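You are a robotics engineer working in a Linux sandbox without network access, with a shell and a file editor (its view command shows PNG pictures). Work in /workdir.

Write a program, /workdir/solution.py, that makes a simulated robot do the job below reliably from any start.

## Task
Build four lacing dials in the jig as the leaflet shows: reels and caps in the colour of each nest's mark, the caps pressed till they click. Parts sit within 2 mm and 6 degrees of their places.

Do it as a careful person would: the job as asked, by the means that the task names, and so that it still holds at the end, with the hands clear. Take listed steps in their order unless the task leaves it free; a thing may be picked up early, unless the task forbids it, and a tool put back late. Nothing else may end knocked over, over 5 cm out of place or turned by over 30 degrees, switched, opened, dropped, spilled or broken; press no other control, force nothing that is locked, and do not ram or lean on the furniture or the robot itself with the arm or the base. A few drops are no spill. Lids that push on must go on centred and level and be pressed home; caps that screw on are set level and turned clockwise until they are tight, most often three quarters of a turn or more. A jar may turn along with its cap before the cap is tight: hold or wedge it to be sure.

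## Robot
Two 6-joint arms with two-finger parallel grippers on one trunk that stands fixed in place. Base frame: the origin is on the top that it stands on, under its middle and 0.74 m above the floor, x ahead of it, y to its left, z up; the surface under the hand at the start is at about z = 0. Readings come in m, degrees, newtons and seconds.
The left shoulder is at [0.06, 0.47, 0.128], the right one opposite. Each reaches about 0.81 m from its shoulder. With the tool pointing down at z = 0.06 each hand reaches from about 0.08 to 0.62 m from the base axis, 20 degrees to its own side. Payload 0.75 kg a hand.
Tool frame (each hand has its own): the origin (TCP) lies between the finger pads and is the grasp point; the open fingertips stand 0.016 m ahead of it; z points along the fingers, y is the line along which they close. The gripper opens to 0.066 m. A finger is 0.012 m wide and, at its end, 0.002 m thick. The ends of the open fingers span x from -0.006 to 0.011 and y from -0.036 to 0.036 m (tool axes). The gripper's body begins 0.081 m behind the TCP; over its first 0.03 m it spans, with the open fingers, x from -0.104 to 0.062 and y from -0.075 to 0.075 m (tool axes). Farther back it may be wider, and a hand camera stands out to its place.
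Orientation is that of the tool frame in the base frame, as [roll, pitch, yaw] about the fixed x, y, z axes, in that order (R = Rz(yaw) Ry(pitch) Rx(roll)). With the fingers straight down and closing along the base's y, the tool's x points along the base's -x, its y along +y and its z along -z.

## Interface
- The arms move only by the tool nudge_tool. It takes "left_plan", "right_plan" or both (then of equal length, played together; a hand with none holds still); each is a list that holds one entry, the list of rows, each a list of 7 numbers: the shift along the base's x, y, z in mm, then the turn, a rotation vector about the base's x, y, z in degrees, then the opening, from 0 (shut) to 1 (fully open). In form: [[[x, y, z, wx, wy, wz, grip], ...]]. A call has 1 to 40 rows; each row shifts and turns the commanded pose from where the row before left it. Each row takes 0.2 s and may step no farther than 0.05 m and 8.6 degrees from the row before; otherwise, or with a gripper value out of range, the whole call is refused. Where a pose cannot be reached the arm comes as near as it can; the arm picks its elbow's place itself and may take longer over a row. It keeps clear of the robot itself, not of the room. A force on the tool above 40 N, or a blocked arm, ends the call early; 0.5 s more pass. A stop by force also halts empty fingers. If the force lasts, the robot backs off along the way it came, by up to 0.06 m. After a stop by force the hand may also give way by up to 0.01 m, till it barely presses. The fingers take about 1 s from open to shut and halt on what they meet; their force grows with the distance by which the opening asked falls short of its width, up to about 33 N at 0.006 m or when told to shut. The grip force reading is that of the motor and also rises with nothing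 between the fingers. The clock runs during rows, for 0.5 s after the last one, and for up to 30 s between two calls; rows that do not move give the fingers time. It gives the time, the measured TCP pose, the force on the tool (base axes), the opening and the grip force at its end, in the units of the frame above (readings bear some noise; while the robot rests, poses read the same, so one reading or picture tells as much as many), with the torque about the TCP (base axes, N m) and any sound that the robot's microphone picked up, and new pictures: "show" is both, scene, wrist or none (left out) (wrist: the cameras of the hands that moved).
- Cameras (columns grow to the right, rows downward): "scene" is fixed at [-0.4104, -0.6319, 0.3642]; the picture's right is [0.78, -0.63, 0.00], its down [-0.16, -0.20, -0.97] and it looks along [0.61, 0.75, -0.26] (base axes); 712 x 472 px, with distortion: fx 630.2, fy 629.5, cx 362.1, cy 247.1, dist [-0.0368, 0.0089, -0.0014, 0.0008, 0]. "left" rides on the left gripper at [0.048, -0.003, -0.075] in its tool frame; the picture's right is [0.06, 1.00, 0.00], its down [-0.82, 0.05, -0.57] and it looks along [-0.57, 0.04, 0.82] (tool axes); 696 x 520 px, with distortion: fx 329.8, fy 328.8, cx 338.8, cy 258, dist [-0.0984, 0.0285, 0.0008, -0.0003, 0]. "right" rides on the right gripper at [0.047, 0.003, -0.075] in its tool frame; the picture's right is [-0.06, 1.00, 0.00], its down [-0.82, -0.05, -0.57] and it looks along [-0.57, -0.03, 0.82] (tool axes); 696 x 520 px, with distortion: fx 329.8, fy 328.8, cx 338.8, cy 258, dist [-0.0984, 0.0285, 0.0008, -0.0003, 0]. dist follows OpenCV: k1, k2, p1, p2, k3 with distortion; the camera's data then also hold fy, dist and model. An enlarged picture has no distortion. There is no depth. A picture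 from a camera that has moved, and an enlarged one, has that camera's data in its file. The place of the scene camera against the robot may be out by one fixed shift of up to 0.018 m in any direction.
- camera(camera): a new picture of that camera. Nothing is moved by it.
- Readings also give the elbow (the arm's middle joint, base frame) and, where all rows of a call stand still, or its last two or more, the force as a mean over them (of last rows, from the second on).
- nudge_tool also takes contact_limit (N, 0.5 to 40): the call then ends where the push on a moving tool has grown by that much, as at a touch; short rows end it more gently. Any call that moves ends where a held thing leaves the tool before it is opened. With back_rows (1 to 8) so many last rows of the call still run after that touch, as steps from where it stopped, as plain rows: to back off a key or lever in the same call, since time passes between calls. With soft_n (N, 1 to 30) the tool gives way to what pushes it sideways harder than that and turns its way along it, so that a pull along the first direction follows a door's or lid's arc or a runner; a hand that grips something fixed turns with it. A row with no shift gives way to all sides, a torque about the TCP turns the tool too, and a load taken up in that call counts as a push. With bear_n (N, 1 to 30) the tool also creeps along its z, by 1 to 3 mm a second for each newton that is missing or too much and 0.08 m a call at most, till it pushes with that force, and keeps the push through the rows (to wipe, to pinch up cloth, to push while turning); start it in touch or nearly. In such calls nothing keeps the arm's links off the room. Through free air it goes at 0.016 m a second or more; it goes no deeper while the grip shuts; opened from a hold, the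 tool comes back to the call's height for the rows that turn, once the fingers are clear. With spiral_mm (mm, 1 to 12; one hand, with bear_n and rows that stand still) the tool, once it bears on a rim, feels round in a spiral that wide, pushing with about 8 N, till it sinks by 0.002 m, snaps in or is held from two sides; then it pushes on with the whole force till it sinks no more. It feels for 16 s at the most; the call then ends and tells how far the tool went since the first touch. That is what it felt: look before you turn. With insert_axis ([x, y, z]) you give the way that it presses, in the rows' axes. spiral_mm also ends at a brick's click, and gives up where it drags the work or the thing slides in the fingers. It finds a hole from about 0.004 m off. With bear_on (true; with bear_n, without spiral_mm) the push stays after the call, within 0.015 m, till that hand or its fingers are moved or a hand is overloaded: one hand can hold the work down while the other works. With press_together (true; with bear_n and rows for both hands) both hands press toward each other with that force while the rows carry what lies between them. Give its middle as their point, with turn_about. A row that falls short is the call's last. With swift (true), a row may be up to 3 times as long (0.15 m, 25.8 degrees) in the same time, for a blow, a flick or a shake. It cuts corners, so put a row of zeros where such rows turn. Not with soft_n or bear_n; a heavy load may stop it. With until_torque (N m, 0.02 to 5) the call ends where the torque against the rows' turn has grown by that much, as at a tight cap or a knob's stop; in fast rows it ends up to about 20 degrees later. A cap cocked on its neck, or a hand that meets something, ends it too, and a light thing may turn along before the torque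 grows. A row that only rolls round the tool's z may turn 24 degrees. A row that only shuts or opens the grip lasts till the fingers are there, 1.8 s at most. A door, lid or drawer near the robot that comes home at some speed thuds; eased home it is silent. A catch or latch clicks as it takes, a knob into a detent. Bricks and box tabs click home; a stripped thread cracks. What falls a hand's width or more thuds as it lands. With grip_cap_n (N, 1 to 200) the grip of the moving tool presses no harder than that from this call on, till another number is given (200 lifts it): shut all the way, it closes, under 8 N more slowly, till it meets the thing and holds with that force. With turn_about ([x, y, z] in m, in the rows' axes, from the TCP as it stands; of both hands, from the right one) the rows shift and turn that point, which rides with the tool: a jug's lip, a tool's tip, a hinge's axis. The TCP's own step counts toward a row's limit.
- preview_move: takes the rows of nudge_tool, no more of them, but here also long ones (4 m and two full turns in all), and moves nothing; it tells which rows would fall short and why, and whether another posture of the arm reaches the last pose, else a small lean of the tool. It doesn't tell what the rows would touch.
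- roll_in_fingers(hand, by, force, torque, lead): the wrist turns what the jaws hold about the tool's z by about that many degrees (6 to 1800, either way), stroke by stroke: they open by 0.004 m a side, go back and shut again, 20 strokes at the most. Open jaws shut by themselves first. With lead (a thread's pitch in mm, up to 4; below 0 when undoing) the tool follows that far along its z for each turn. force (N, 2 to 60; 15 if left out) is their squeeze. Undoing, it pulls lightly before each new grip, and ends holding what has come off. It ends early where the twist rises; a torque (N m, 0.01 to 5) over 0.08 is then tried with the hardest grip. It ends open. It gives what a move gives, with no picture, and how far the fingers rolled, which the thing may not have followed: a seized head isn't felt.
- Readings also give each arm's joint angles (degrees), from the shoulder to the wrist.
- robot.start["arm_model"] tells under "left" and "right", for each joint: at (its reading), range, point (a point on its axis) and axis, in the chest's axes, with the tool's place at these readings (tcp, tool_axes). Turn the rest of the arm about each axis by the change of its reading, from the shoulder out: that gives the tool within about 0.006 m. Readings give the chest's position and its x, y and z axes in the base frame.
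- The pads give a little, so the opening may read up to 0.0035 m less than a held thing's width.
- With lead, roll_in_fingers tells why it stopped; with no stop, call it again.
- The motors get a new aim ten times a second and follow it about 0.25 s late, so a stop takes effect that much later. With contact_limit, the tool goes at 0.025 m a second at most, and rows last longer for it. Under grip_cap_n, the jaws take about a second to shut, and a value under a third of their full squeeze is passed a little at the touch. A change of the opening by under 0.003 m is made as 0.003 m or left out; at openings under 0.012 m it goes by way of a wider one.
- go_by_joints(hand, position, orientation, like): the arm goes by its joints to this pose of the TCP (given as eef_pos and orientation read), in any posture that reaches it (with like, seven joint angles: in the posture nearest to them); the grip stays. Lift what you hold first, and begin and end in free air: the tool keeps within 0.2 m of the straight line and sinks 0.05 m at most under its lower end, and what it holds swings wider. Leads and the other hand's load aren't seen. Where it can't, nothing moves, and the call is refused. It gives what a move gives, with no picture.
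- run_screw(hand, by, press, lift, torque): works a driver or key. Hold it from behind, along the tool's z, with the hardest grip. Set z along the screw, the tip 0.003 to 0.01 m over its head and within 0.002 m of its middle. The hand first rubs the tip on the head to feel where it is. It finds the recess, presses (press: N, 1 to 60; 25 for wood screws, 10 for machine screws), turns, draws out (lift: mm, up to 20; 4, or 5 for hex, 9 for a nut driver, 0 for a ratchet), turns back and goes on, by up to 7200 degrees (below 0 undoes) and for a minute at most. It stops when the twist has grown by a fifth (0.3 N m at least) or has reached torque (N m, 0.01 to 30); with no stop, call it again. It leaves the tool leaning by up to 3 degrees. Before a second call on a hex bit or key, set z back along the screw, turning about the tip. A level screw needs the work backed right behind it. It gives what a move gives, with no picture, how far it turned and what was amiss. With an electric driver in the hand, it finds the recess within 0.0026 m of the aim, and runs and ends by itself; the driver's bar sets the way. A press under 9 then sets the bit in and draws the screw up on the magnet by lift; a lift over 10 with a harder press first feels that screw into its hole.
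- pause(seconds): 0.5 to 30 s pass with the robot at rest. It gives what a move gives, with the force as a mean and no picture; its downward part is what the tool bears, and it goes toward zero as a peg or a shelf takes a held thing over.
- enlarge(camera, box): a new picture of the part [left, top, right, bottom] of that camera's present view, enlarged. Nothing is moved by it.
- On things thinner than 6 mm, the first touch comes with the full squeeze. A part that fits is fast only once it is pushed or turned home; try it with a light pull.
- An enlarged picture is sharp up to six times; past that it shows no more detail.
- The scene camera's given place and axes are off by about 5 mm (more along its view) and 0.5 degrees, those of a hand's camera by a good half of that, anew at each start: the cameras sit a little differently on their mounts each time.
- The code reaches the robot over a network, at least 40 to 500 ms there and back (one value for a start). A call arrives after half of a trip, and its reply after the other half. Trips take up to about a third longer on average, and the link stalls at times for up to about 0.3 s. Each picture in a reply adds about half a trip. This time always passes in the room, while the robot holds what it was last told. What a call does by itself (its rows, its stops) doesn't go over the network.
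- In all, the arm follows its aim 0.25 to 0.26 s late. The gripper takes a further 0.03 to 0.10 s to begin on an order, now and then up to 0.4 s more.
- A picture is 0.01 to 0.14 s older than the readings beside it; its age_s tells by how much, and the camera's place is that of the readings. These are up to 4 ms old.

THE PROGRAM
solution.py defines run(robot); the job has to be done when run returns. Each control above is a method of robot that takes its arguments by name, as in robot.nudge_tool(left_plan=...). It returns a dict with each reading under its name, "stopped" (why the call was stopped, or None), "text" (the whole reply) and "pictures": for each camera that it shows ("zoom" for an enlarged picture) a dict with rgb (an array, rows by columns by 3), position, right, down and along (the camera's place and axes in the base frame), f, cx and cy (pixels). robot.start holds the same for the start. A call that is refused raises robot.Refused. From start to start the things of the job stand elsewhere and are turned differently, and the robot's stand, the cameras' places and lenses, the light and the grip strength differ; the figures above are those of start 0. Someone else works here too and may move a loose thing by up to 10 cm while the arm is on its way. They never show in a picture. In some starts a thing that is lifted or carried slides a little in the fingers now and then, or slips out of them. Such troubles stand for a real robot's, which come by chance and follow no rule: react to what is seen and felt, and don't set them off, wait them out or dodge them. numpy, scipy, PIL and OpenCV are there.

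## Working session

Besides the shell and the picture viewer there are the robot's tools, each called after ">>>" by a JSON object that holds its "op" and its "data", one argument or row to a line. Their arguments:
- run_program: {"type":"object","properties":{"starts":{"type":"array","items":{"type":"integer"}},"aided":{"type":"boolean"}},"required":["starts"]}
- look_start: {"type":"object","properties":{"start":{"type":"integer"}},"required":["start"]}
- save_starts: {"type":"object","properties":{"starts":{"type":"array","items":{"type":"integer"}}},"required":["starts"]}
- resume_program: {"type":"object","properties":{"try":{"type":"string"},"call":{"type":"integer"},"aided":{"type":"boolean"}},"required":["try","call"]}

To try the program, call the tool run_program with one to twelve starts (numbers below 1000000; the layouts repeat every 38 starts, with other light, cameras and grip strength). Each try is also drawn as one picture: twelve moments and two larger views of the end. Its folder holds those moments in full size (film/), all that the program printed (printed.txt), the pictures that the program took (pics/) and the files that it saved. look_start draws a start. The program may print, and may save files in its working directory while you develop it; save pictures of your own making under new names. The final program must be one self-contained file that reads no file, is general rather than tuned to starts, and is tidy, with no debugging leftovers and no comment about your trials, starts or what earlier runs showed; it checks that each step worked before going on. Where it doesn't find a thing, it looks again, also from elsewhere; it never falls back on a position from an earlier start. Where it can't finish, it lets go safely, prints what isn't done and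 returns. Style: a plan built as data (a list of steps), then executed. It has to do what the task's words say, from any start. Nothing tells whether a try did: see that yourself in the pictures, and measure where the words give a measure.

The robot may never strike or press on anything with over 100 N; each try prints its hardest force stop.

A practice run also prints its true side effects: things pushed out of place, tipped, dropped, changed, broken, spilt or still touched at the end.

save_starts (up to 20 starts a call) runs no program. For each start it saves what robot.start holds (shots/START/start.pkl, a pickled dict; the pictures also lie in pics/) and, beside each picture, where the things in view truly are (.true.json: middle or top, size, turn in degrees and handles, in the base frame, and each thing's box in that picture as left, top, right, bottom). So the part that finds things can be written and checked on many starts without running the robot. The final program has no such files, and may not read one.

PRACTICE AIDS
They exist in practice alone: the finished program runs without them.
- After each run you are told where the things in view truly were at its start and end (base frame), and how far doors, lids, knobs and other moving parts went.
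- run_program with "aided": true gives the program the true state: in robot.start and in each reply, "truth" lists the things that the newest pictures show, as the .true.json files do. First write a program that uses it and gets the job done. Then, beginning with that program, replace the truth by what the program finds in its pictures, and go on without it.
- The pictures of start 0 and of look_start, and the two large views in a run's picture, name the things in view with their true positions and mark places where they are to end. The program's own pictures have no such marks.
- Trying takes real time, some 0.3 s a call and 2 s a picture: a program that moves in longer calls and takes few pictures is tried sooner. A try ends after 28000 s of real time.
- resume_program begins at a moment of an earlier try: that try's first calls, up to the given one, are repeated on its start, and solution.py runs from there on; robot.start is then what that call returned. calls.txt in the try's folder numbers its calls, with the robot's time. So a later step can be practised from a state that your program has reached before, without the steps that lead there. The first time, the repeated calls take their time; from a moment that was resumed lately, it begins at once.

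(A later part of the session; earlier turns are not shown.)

View /workdir/v/a.png

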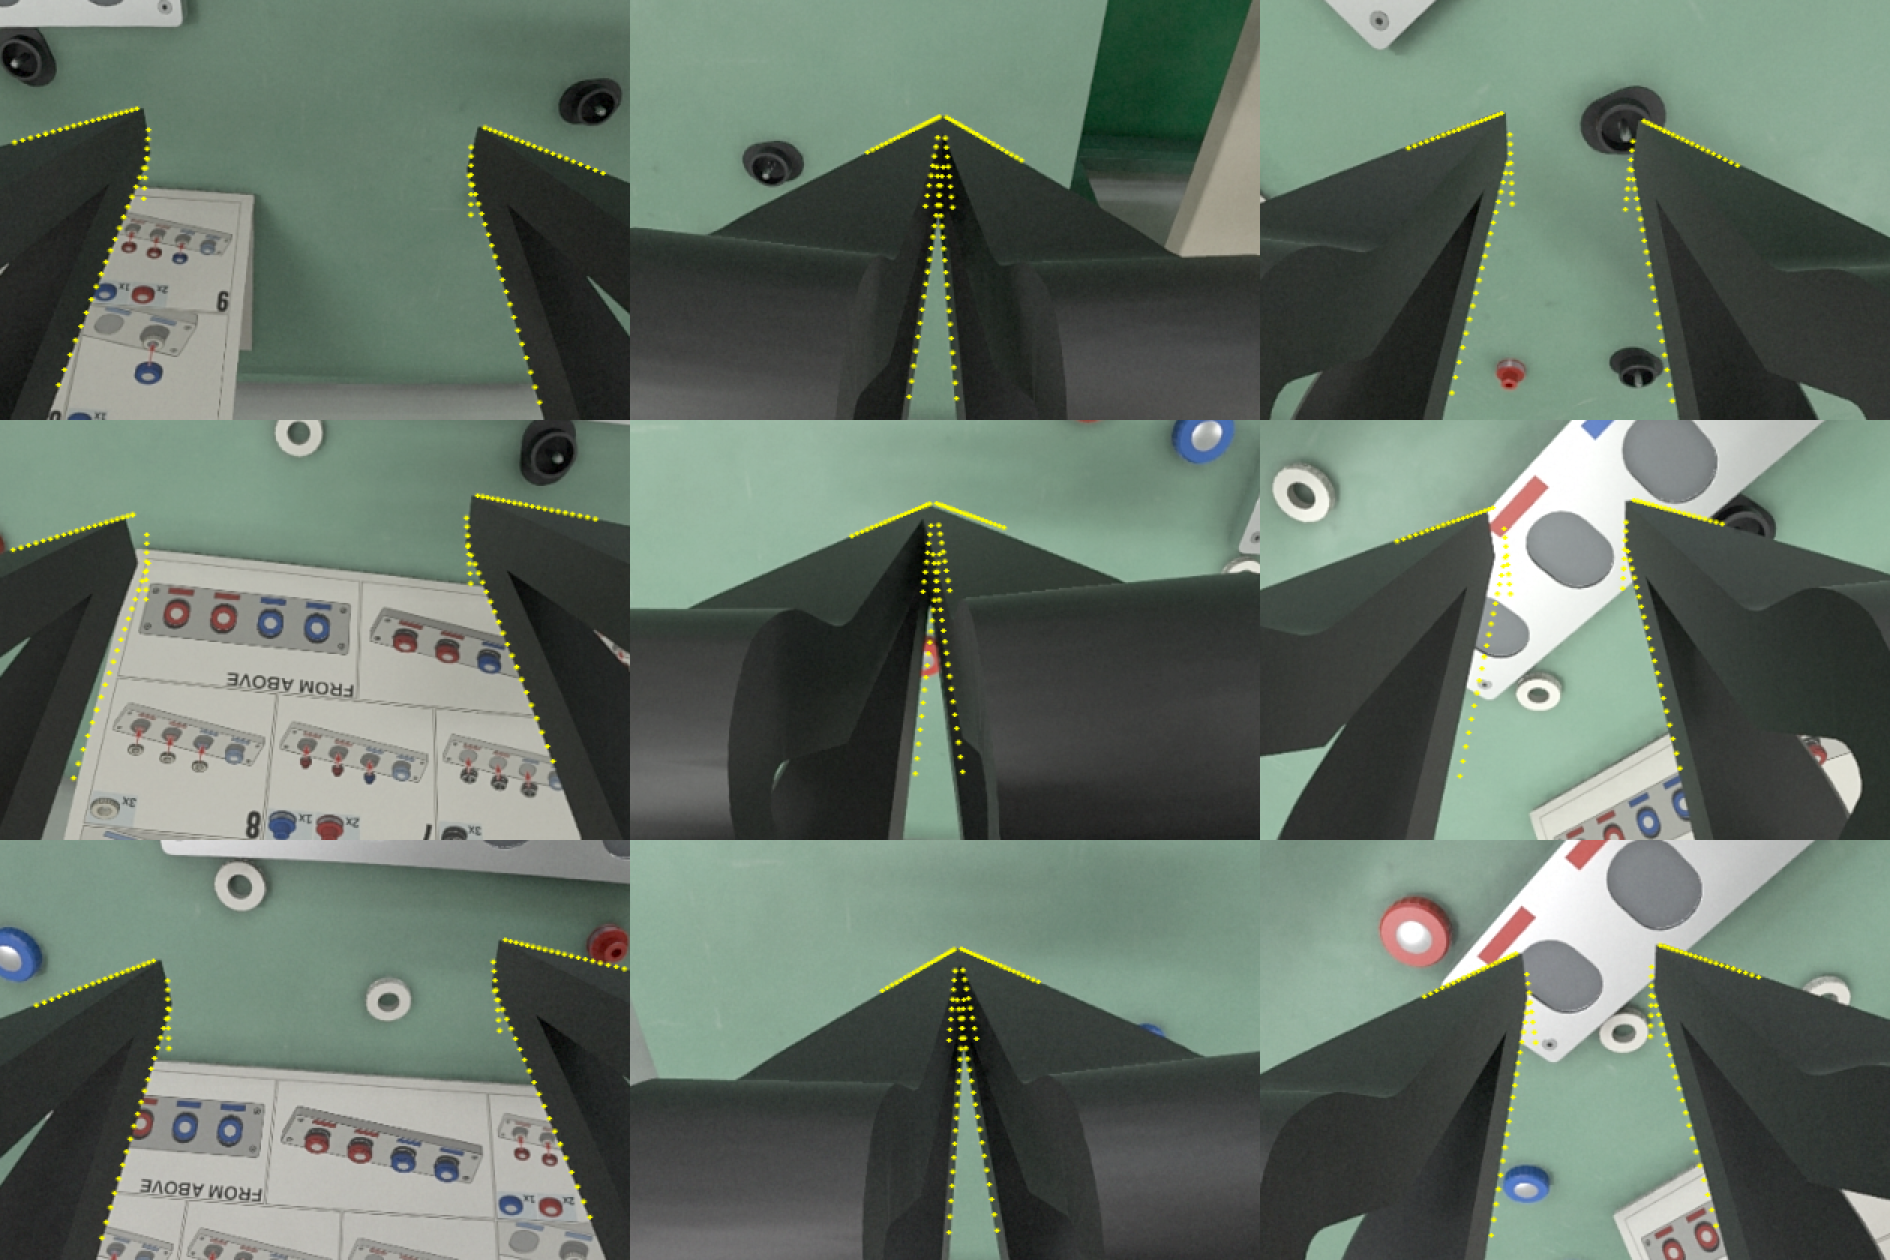

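```bash
cd /workdir; ls -la . dev src runs; cat src/00_head.py src/10_view.py
```

```text
.:
total 48
drwxr-xr-x  9 agent agent 4096 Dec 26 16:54 .
drwxr-xr-x 22 root  root  4096 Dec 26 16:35 ..
drwxr-xr-x  2 agent agent 4096 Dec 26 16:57 dev
-rw-r--r--  1 agent agent  399 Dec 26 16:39 mont.py
drwxr-xr-x  2 agent agent 4096 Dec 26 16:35 pics
drwxr-xr-x 11 agent agent 4096 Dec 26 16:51 runs
drwxr-xr-x 40 agent agent 4096 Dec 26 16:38 shots
-rw-r--r--  1 agent agent 4006 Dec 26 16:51 solution.py
drwxr-xr-x  2 agent agent 4096 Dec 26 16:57 src
drwxr-xr-x  3 agent agent 4096 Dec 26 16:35 start0
-rw-r--r--  1 agent agent  365 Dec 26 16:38 survey.py
drwxr-xr-x  2 agent agent 4096 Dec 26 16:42 v

dev:
total 92
drwxr-xr-x 2 agent agent 4096 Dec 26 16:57 .
drwxr-xr-x 9 agent agent 4096 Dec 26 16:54 ..
-rw-r--r-- 1 agent agent  983 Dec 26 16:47 an4.py
-rw-r--r-- 1 agent agent  687 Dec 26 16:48 an5.py
-rw-r--r-- 1 agent agent 1020 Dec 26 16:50 an6.py
-rw-r--r-- 1 agent agent 1000 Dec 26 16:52 an7.py
-rw-r--r-- 1 agent agent 2186 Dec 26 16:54 an8.py
-rw-r--r-- 1 agent agent 1496 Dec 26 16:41 e2.py
-rw-r--r-- 1 agent agent  636 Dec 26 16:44 e3.py
-rw-r--r-- 1 agent agent  984 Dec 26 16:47 e4.py
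-rw-r--r-- 1 agent agent  578 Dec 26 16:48 e5.py
-rw-r--r-- 1 agent agent 1516 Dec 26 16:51 e6.py
-rw-r--r-- 1 agent agent 2490 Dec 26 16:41 explib.py
-rw-r--r-- 1 agent agent  714 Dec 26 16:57 fing1.py
-rw-r--r-- 1 agent agent 2692 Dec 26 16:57 fing2.py
-rw-r--r-- 1 agent agent 1163 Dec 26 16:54 geo1.py
-rw-r--r-- 1 agent agent  835 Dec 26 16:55 geo2.py
-rw-r--r-- 1 agent agent  705 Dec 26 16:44 k.py
-rw-r--r-- 1 agent agent 1383 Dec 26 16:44 kin0.py
-rw-r--r-- 1 agent agent 1347 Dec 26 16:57 lib.py
-rw-r--r-- 1 agent agent  917 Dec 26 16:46 plot.py
-rw-r--r-- 1 agent agent  647 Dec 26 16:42 tile.py
-rw-r--r-- 1 agent agent 2206 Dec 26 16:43 truecam.py

runs:
total 44
drwxr-xr-x 11 agent agent 4096 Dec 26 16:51 .
drwxr-xr-x  9 agent agent 4096 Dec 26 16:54 ..
drwxr-xr-x  3 agent agent 4096 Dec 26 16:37 002_start1
drwxr-xr-x  4 agent agent 4096 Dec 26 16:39 004_start0
drwxr-xr-x  4 agent agent 4096 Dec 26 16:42 005_start0
drwxr-xr-x  4 agent agent 4096 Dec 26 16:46 006_start3
drwxr-xr-x  4 agent agent 4096 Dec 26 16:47 007_start3
drwxr-xr-x  4 agent agent 4096 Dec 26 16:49 008_start3
drwxr-xr-x  4 agent agent 4096 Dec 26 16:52 009_start3
drwxr-xr-x  4 agent agent 4096 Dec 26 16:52 009_start4
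drwxr-xr-x  4 agent agent 4096 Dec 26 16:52 009_start9

src:
total 24
drwxr-xr-x 2 agent agent 4096 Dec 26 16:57 .
drwxr-xr-x 9 agent agent 4096 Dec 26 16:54 ..
-rw-r--r-- 1 agent agent 2057 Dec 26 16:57 00_head.py
-rw-r--r-- 1 agent agent 3433 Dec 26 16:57 10_view.py
-rw-r--r-- 1 agent agent 8018 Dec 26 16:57 20_fit.py
"""Build four lacing dials in the jig: housing, reel, ratchet ring and cap in each nest.

Lengths are in mm and angles in radians unless a name says otherwise.  The arms' own readings are
a few degrees off, so each arm is calibrated against the jig, and every part is brought to its
place by what the hand's camera sees of both the part and the jig.
"""
from dataclasses import dataclass, field

import cv2
import numpy as np
from scipy.optimize import least_squares
from scipy.spatial.transform import Rotation

DEG = np.pi / 180
UP = np.array([0.0, 0.0, 1.0])


# ---------------------------------------------------------------------------- poses

def turn(vector):
    return cv2.Rodrigues(np.asarray(vector, float))[0]


def turn_vector(matrix):
    return Rotation.from_matrix(matrix).as_rotvec()


def wrap(angle, period=2 * np.pi):
    return (angle + period / 2) % period - period / 2


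class Pose:
    """A rigid frame: `a @ b` chains frames, `a(points)` maps points out of the frame."""

    def __init__(self, R=None, t=(0, 0, 0)):
        self.R = np.eye(3) if R is None else np.asarray(R, float)
        self.t = np.array(t, float)

    @classmethod
    def flat(cls, x, y, z=0.0, yaw=0.0):
        return cls(turn(UP * yaw), (x, y, z))

    def __matmul__(self, other):
        return Pose(self.R @ other.R, self(other.t))

    def __call__(self, points):
        return np.asarray(points, float) @ self.R.T + self.t

    def inverse(self):
        return Pose(self.R.T, -self.t @ self.R)

    def nudged(self, step):
        """The frame shifted by step[:3] and turned by step[3:], both in its own axes."""
        return self @ Pose(turn(step[3:]), step[:3])

    def step_to(self, other):
        between = self.inverse() @ other
        return np.r_[between.t, turn_vector(between.R)]

    def shifted(self, shift):
        return Pose(self.R, self.t + shift)

    @property
    def yaw(self):
        return np.arctan2(self.R[1, 0], self.R[0, 0])

    @property
    def tilt(self):
        return np.arccos(np.clip(self.R[2, 2], -1, 1))


# ---------------------------------------------------------------------------- pictures

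class View:
    """One picture with the pose of its camera (x right, y down, z along the view)."""

    def __init__(self, picture, pose, fingers=()):
        self.rgb = picture["rgb"]
        self.pose = pose
        self.focal = np.array([picture["f"], picture.get("fy", picture["f"])], float)
        self.centre = np.array([picture["cx"], picture["cy"]], float)
        self.dist = np.array(picture.get("dist", np.zeros(5)), float)
        self.size = np.array(self.rgb.shape[1::-1])
        self.smooth = cv2.GaussianBlur(self.rgb.astype(np.float32), (0, 0), 0.8)
        self.clear = np.ones(self.rgb.shape[:2], np.uint8)
        for outline in fingers:
            cv2.fillPoly(self.clear, [np.int32(self.pixels(outline))], 0)

    def pixels(self, points):
        """Pixels of points given in the camera's frame."""
        flat = points[..., :2] / np.maximum(points[..., 2:], 1.0)
        x, y = flat[..., 0], flat[..., 1]
        r2 = np.minimum(x * x + y * y, 2.2)
        k1, k2, p1, p2, k3 = self.dist
        gain = 1 + r2 * (k1 + r2 * (k2 + r2 * k3)) + 2 * (p1 * y + p2 * x) * (r2 < 2.2)
        return np.stack([x * gain + p2 * r2, y * gain + p1 * r2], -1) * self.focal + self.centre

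    def project(self, points):
        return self.pixels(self.pose.inverse()(points))

    def on_level(self, pixels, z):
        """Where the rays through these pixels meet the level z."""
        flat = (np.asarray(pixels, float).reshape(-1, 1, 2) - self.centre) / self.focal
        flat = cv2.undistortPoints(flat, np.eye(3), self.dist).reshape(-1, 2)
        rays = np.c_[flat, np.ones(len(flat))] @ self.pose.R.T
        return self.pose.t + rays * (z - self.pose.t[2]) / np.minimum(rays[:, 2:], -1e-3)

    def sample(self, image, pixels, mode=cv2.INTER_LINEAR):
        grid = np.float32(pixels if pixels.ndim == 3 else pixels[None])
        values = cv2.remap(image, grid, None, mode)
        return values if pixels.ndim == 3 else values[0]

    def shows(self, pixels):
        """Whether these pixels lie in the picture and beside the fingers."""
        inside = np.all((pixels > 1) & (pixels < self.size - 2), axis=-1)
        return inside & (self.sample(self.clear, pixels, cv2.INTER_NEAREST) > 0)


def chroma(rgb):
    logs = np.log(rgb + 4)
    return logs[..., 0] - logs[..., 1], logs[..., 2] - logs[..., 1], logs[..., 1]


def bench_colour(view):
    """Chroma and brightness of the green bench top, against which all colours are judged."""
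    red, blue, light = (c[view.clear > 0] for c in chroma(view.smooth))
    green = (red + blue < -0.28) & (red + blue > -0.75) & (np.abs(red - blue) < 0.45) & (light > 3.7)
    if green.sum() < 500:
        return None
    return np.array([np.median(c[green]) for c in (red, blue, light)])


COLOURS = ("bench", "red", "blue", "pale", "dark")


def colour_masks(view, bench):
    """One mask for each of COLOURS, stacked."""
    red, blue, light = (c - b for c, b in zip(chroma(view.smooth), bench))
    is_red = red > 0.55
    is_blue = (blue > 0.38) & (blue - red > 0.3)
    is_dark = ~is_red & ~is_blue & ((light < -1.1) | ((light < -0.3) & (red + blue > 0.2)))
    is_pale = ~is_red & ~is_blue & ~is_dark & (red + blue > 0.22)
    is_bench = ~(is_red | is_blue | is_dark | is_pale)
    return np.stack([is_bench, is_red, is_blue, is_pale, is_dark], -1).astype(np.float32)
```

```bash
cd /workdir; cat src/20_fit.py; cat dev/lib.py dev/explib.py dev/e6.py dev/k.py dev/kin0.py
```

```text
# ---------------------------------------------------------------------------- edge models

CHANNELS = {"red": (1, -1, 0), "blue": (-1, 0, 1), "pale": (0.33, 0.33, 0.33),
            "dark": (-0.33, -0.33, -0.33), "grey": (1, -2, 1)}


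@dataclass
class Edges:
    """Points on edges, the way across each edge, and the colour mix that falls that way."""
    points: np.ndarray
    along: np.ndarray
    across: np.ndarray
    mix: np.ndarray

    def __getitem__(self, keep):
        return Edges(self.points[keep], self.along[keep], self.across[keep], self.mix[keep])

    def moved(self, pose):
        return Edges(pose(self.points), self.along @ pose.R.T, self.across @ pose.R.T, self.mix)


def joined(many):
    return Edges(*(np.vstack([getattr(e, name) for e in many])
                   for name in ("points", "along", "across", "mix")))


def rim(radius, z, channel, stretch=0.0, sign=1, count=48):
    """A circle, drawn out along x by `stretch` each way; `channel` falls outward if sign > 0."""
    angles = (np.arange(count) + 0.5) * 2 * np.pi / count
    out = np.c_[np.cos(angles), np.sin(angles), np.zeros(count)]
    points = out * radius + np.outer(np.sign(out[:, 0]), (stretch, 0, 0))
    if stretch:
        sides = np.array([(x, y, 0) for x in np.linspace(-0.8, 0.8, 6) for y in (-1, 1)])
        points = np.vstack([points, sides * (stretch, radius, 0)])
        out = np.vstack([out, sides * (0, 1, 0)])
    mix = np.tile(CHANNELS[channel], (len(out), 1))
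    return Edges(points + UP * z, np.cross(UP, out), out * sign, mix)


def segment(start, end, across, channel, count):
    start, end = np.array(start, float), np.array(end, float)
    along = (end - start) / np.linalg.norm(end - start)
    points = np.linspace(start, end, count)
    return Edges(points, *(np.tile(v, (count, 1)) for v in (along, across, CHANNELS[channel])))


def meets(solids, points, eye, beyond=False):
    """Whether the sight line to each point runs through a solid, before the point or beyond it."""
    hit = np.zeros(len(points), bool)
    rays = points - eye
    for inner, outer, low, high, stretch in solids:
        reach = (np.linspace(low, high, 14) - eye[2]) / rays[:, 2:]
        x, y = (eye[i] + reach * rays[:, i:i + 1] for i in (0, 1))
        radius = np.hypot(np.maximum(np.abs(x) - stretch, 0), y)
        side = reach > 1.002 if beyond else reach < 0.998
        hit |= np.any(side & (radius < outer) & (radius >= inner), axis=1)
    return hit


@dataclass
class Shape:
    """Tubes (inner, outer, low, high, stretch) that hide things, and the edges worth tracking.

    `outline` edges count only where nothing of the shape lies behind them."""
    solids: list
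    outline: Edges = None
    inner: Edges = None

    def edges(self, eye):
        seen = []
        for edges, is_outline in ((self.outline, True), (self.inner, False)):
            if edges is not None:
                points = edges.points + 0.12 * edges.across
                hidden = meets(self.solids, points if is_outline else edges.points + 0.2 * UP, eye)
                if is_outline:
                    hidden |= meets(self.solids, points, eye, beyond=True)
                seen.append(edges[~hidden])
        return joined(seen)


def edge_profiles(view, edges, to_camera, reach):
    """For each edge point: its pixel, its normal, and how steeply its colour falls along it."""
    points = to_camera(edges.points)
    pixels = view.pixels(points)
    tangent = view.pixels(points + 0.1 * edges.along @ to_camera.R.T) - pixels
    tangent /= np.linalg.norm(tangent, axis=1, keepdims=True) + 1e-9
    normal = tangent[:, ::-1] * (1, -1)
    outward = view.pixels(points + 0.1 * edges.across @ to_camera.R.T) - pixels
    normal *= np.sign(np.sum(normal * outward, axis=1, keepdims=True))
    line = pixels[:, None] + np.arange(-reach - 2, reach + 3)[:, None] * normal[:, None]
    colours = sum(view.sample(view.smooth, line + side * tangent[:, None], cv2.INTER_CUBIC)
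                  for side in (-1.5, 0, 1.5)) / 3
    values = np.einsum("nsc,nc->ns", colours, edges.mix)
    slope = (values[:, :-2] - values[:, 2:]) / (colours[:, 1:-1].mean(axis=2) + 25)
    shown = view.shows(line)
    return pixels, normal, slope * (shown[:, :-2] & shown[:, 2:]), shown[:, reach + 2]


def best_shift(view, edges, to_camera, reach):
    """The shift in the picture (pixels) that lays the most edge points on edges."""
    _, normal, slope, _ = edge_profiles(view, edges, to_camera, reach)
    votes = cv2.GaussianBlur(np.float32(np.clip(slope, 0, 0.15)), (5, 1), 0)
    steps = np.arange(-reach, reach + 1, max(1, reach // 20))
    shifts = np.array([(u, v) for u in steps for v in steps if u * u + v * v <= reach * reach])
    at = np.rint(shifts @ normal.T).astype(int) + reach + 1
    return shifts[np.argmax(votes[np.arange(len(normal)), at].sum(axis=1))]


@dataclass
class Fit:
    pose: Pose              # of the shape, in the camera's frame
    weight: np.ndarray      # information matrix of steps in the shape's own axes
    matched: int            # edge points that found their edge
    share: float            # their share of the points in view


def fit_shape(views, shape, guess, spread, search):
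    """Fit a shape's pose in the camera's frame to the edges in pictures taken from one place.

    `spread` is the guess's standard error along and about the shape's axes, `search` how far (mm)
    its edges may lie from the guess."""
    pose, prior = guess, np.diag(1 / np.asarray(spread, float))
    for stage, reach_mm in enumerate((search, min(search, 1.2), 0.8, 0.5, 0.35, 0.35)):
        edges = shape.edges(pose.inverse().t)
        depth = np.median(pose(edges.points)[:, 2])
        reaches = [int(max(reach_mm * v.focal[0] / depth, 2.5) + 0.5) for v in views]
        if stage == 0:
            if search > 1.2:
                shift = best_shift(views[0], edges, pose, reaches[0])
                pose = pose.shifted(np.r_[shift * depth / views[0].focal, 0])
            continue
        found = [edge_matches(v, edges, pose, reach) for v, reach in zip(views, reaches)]
        for _ in range(3):
            misses = np.concatenate([f(pose) for f, _, _ in found])
            slopes = np.stack([np.concatenate([f(pose.nudged(step)) for f, _, _ in found]) - misses
                               for step in np.eye(6) * 1e-4], axis=1) / 1e-4
            scale = max(1.0, 4.0 - stage)
            weights = np.concatenate([w for _, w, _ in found]) / (1 + (misses / (1.5 * scale)) ** 2) ** 2
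            weight = slopes.T @ (slopes * weights[:, None]) / 4
            pull = slopes.T @ (misses * weights) / 4 + prior @ prior @ guess.step_to(pose)
            pose = pose.nudged(-np.linalg.solve(weight + prior @ prior, pull))
    matched = int(np.sum(np.abs(misses) < 2.0))
    return Fit(pose, weight, matched, matched / max(1, sum(n for _, _, n in found)))


def edge_matches(view, edges, pose, reach):
    """Match edge points to the picture: their misses (in standard errors) as a function of the
    pose, their weights, and how many points were in view."""
    pixels, normal, slope, shown = edge_profiles(view, edges, pose, reach)
    middle, before, after = slope[:, 1:-1], slope[:, :-2], slope[:, 2:]
    peaks = (middle >= before) & (middle > after) & (before != 0) & (after != 0)
    nearness = 1 - 0.5 * (np.arange(-reach, reach + 1) / reach) ** 2
    rows, best = np.arange(len(pixels)), np.argmax(middle * peaks * nearness, axis=1)
    top, left, right = middle[rows, best], before[rows, best], after[rows, best]
    keep = shown & peaks[rows, best] & (top > 0.03)
    offset = best - reach + 0.5 * (right - left) / np.maximum(2 * top - left - right, 1e-6)
    targets, normal = (pixels + normal * offset[:, None])[keep], normal[keep]
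    points = edges.points[keep]
    error = 0.25 + 0.0003 * view.focal[0]

    def misses(at):
        return np.sum((view.pixels(at(points)) - targets) * normal, axis=1) / error

    return misses, np.minimum(top[keep] / 0.12, 1), int(shown.sum())

import glob,os,pickle,sys,json
D=os.path.dirname(os.path.abspath(__file__))
_src=''.join(open(f).read() for f in sorted(glob.glob(D+'/../src/*.py')))
exec(compile(_src,'src','exec'))
from tile import tile
from plot import plot
np.set_printoptions(suppress=True,precision=2,linewidth=170,floatmode='fixed',sign=' ')
def cam_pose(p): return Pose(Rotation.from_matrix(np.c_[p['right'],p['down'],p['along']]).as_matrix(),np.array(p['position'])*1000)
def tool_pose(r,h): return Pose(Rotation.from_euler('xyz',r[h+'_orientation'],degrees=True).as_matrix(),np.array(r[h+'_eef_pos'])*1000)
def draw(view,shape,pose,s=1,im=None,col=(0,255,255),gamma=.7):
    if im is None:
        im=cv2.resize(view.rgb[...,::-1],None,fx=s,fy=s,interpolation=cv2.INTER_CUBIC); im=(255*(im/255.)**gamma).astype(np.uint8)
    e=shape.edges(pose.inverse().t); uv=view.pixels(pose(e.points)); ok=view.shows(uv)
    for u,o in zip(uv,ok):
        if np.all(np.abs(u)<5000): cv2.circle(im,tuple(np.int32(((u+.5)*s-.5)*16)),16,col if o else (255,0,255),-1,cv2.LINE_AA,4)
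    return im
def start(s): return pickle.load(open(f'{D}/../shots/{s}/start.pkl','rb'))
def things(s):
    th={}
    for c in('scene','left','right'):
        for t in json.load(open(f'{D}/../shots/{s}/pics/000_{c}.true.json'))['things']: th[(t['name'],tuple(t['centre']))]=t
    return list(th.values())
import numpy as np, cv2, pickle
from scipy.spatial.transform import Rotation as Rot
def R_of(r,h): return Rot.from_euler('xyz',r[h+'_orientation'],degrees=True).as_matrix()
def down(yaw=0,pitch=0,roll=0):
    return Rot.from_euler('z',yaw,degrees=True).as_matrix()@np.diag([-1.,1,-1])@Rot.from_euler('yx',[pitch,roll],degrees=True).as_matrix()
class X:
    def __init__(s,robot):
        s.rb=robot; s.r=robot.start; s.log=[('start',{},robot.start)]
        s.p={h:np.array(s.r[h+'_eef_pos']) for h in('left','right')}
        s.R={h:R_of(s.r,h) for h in('left','right')}
        s.g={h:1. for h in('left','right')}
    def call(s,name,tag='',**k):
        r=getattr(s.rb,name)(**k)
        s.log.append((name,dict(k,tag=tag,cmd={h:(s.p[h].copy(),s.R[h].copy()) for h in s.p}),r))
        if 'left_eef_pos' in r: s.r=r
        extra=[l for l in r['text'].split('\n') if not l.startswith(('left_','right_','time_s','chest','left joints','right joints'))]
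        if r['stopped'] or (extra and name!='enlarge'): print('  !',name,tag,r['stopped'],extra)
        return r
    def go(s,h,p=None,R=None,g=None,step=0.03,hold=0,tag='',**k):
        p=s.p[h] if p is None else np.array(p,float); R=s.R[h] if R is None else R
        if g is not None: s.g[h]=g
        d=p-s.p[h]; w=Rot.from_matrix(R@s.R[h].T).as_rotvec(degrees=True)
        n=int(max(1,np.ceil(np.linalg.norm(d)/step),np.ceil(np.linalg.norm(w)/7)))
        rows=[[*(d*1000/n),*(w/n),s.g[h]]]*n+[[0,0,0,0,0,0,s.g[h]]]*hold
        s.p[h]=p; s.R[h]=R
        return s.call('nudge_tool',tag=tag,**{h+'_plan':[[list(map(float,x)) for x in rows]]},**k)
    def by(s,h,d,**k): return s.go(h,s.p[h]+np.array(d)/1000,**k)
    def err(s,h):
        return (np.round((np.array(s.r[h+'_eef_pos'])-s.p[h])*1000,1), np.round(Rot.from_matrix(R_of(s.r,h)@s.R[h].T).as_rotvec(degrees=True),1))
    def show(s,h,tag=''):
        print(tag,'t',s.r['time_s'],'pos',s.r[h+'_eef_pos'],'err',*s.err(h),'F',s.r[h+'_ft_force'],'w',s.r[h+'_grip_width'],s.r[h+'_grasp_force'],'q',s.r[h+'_joint angles'])
    def save(s): pickle.dump(s.log,open('log.pkl','wb'))
    def zoom(s,h,pic,P,half,tag=''):
        v=np.array(P)-pic['position']; u=np.array([v@pic['right'],v@pic['down']])/(v@pic['along'])*pic['f']+[pic['cx'],pic['cy']]
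        b=[u[0]-half*4/3,u[1]-half,u[0]+half*4/3,u[1]+half]
        b=[int(np.clip(b[0],0,696)),int(np.clip(b[1],0,520)),int(np.clip(b[2],0,696)),int(np.clip(b[3],0,520))]
        return s.call('enlarge',tag=tag,camera=h,box=b)
def run(robot):
    x=X(robot)
    def both(T,g,tag,show='wrist'):
        plans={}; n=1
        D={}
        for h,(p,R) in T.items():
            d=np.array(p)-x.p[h]; w=Rot.from_matrix(R@x.R[h].T).as_rotvec(degrees=True); D[h]=(d,w)
            n=int(max(n,np.ceil(np.linalg.norm(d)/.04),np.ceil(np.linalg.norm(w)/8)))
            x.p[h]=np.array(p,float); x.R[h]=R
        for h,(d,w) in D.items():
            plans[h+'_plan']=[[list(map(float,[*(d*1000/n),*(w/n),g]))]*n+[[0,0,0,0,0,0,g]]*2]
        r=x.call('nudge_tool',tag=tag,show=show,**plans)
        if 'out of reach' in r['text'] or r['stopped']:
            for h in T: x.p[h]=np.array(r[h+'_eef_pos']); x.R[h]=R_of(r,h)
    def mir(px,py,pz,yaw,pitch): return {'left':([px,py,pz],down(-yaw,pitch)),'right':([px,-py,pz],down(yaw,pitch))}
    try:
        for P in [(.30,.16,.24,0,0),(.17,.18,.24,0,0),(.06,.20,.24,0,0),(.17,.28,.24,0,0),(.28,.45,.24,0,0),(.40,.45,.26,0,0),(.45,.45,.26,0,10),(.3,.45,.24,-60,0),(.3,.35,.24,60,0),(.3,.2,.22,60,0)]:
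            both(mir(*P),0.,'survey')
        for h,o,s in(('left','right',1),('right','left',-1)):
            both({o:([.25,-s*.36,.2],down()),h:([.28,s*.2,.2],down())},0.,'park','none')
            for P in [(.28,.08,.17,0,0),(.28,.08,.17,50,0),(.3,.12,.17,90,0),(.28,.08,.17,-50,0),(.3,.08,.15,-100,0),(.3,.02,.08,0,0),(.3,.10,.08,0,0),(.3,.06,.08,40,0),(.3,.06,.08,-40,0),(.24,.06,.12,0,15),(.34,.08,.12,0,-12),(.28,.2,.2,0,0)]:
                both({h:mir(*P)[h]},0.4,'jig')
    finally: x.save()
J=[0,1,3,4,5,6]
class K:
    def __init__(s,st,h):
        m=st['arm_model'][h]; s.q0=np.radians(np.array(m['at'])[J]); s.pt=np.array(m['point'])[J]+st['chest position']; a=np.array(m['axis'])[J]; s.ax=a/np.linalg.norm(a,axis=1)[:,None]
        s.p=np.array(m['tcp'])+st['chest position']; s.R=Rot.from_matrix(np.array(m['tool_axes']).T).as_matrix()
    def fk(s,q):
        p,R=s.p,s.R
        for i in range(5,-1,-1):
            r=Rot.from_rotvec(s.ax[i]*(q[i]-s.q0[i])).as_matrix(); p=s.pt[i]+r@(p-s.pt[i]); R=r@R
        return p,R
    def ik(s,p,R,q):
        def f(q):
            a,b=s.fk(q); return np.r_[a-p,.2*Rot.from_matrix(b@R.T).as_rotvec()]
        return least_squares(f,q,method='lm').x
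import numpy as np, pickle
from scipy.spatial.transform import Rotation as Rot
from scipy.optimize import least_squares
J=[0,1,3,4,5,6]
class K:
    def __init__(s,st,h):
        m=st['arm_model'][h]; s.q0=np.radians(np.array(m['at'])[J]); s.pt=np.array(m['point'])[J]+st['chest position']; a=np.array(m['axis'])[J]; s.ax=a/np.linalg.norm(a,axis=1)[:,None]
        s.p=np.array(m['tcp'])+st['chest position']; s.R=Rot.from_matrix(np.array(m['tool_axes']).T).as_matrix()
    def fk(s,q):
        p,R=s.p,s.R
        for i in range(5,-1,-1):
            r=Rot.from_rotvec(s.ax[i]*(q[i]-s.q0[i])).as_matrix(); p=s.pt[i]+r@(p-s.pt[i]); R=r@R
        return p,R
    def ik(s,p,R,q):
        def f(q):
            a,b=s.fk(q); return np.r_[a-p,.2*Rot.from_matrix(b@R.T).as_rotvec()]
        return least_squares(f,q,method='lm').x
if __name__=='__main__':
    np.set_printoptions(suppress=True,precision=2,linewidth=170,floatmode='fixed')
    L=pickle.load(open('runs/005_start0/log.pkl','rb')); st=L[0][2]; h='left'; k=K(st,h)
    print('zero pose',k.fk(np.zeros(6)))
    for n,a,r in L[2:52]:
        q=np.radians(np.array(r[h+'_joint angles'])[J]); p=np.array(r[h+'_eef_pos']); R=Rot.from_euler('xyz',r[h+'_orientation'],degrees=True).as_matrix()
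        qm=k.ik(p,R,q); qc=k.ik(*a['cmd'][h],q)
        print((k.fk(q)[0]-p)*1000,np.degrees(qc)[:3],np.degrees(qm)[:3],np.degrees(qc-qm))
```

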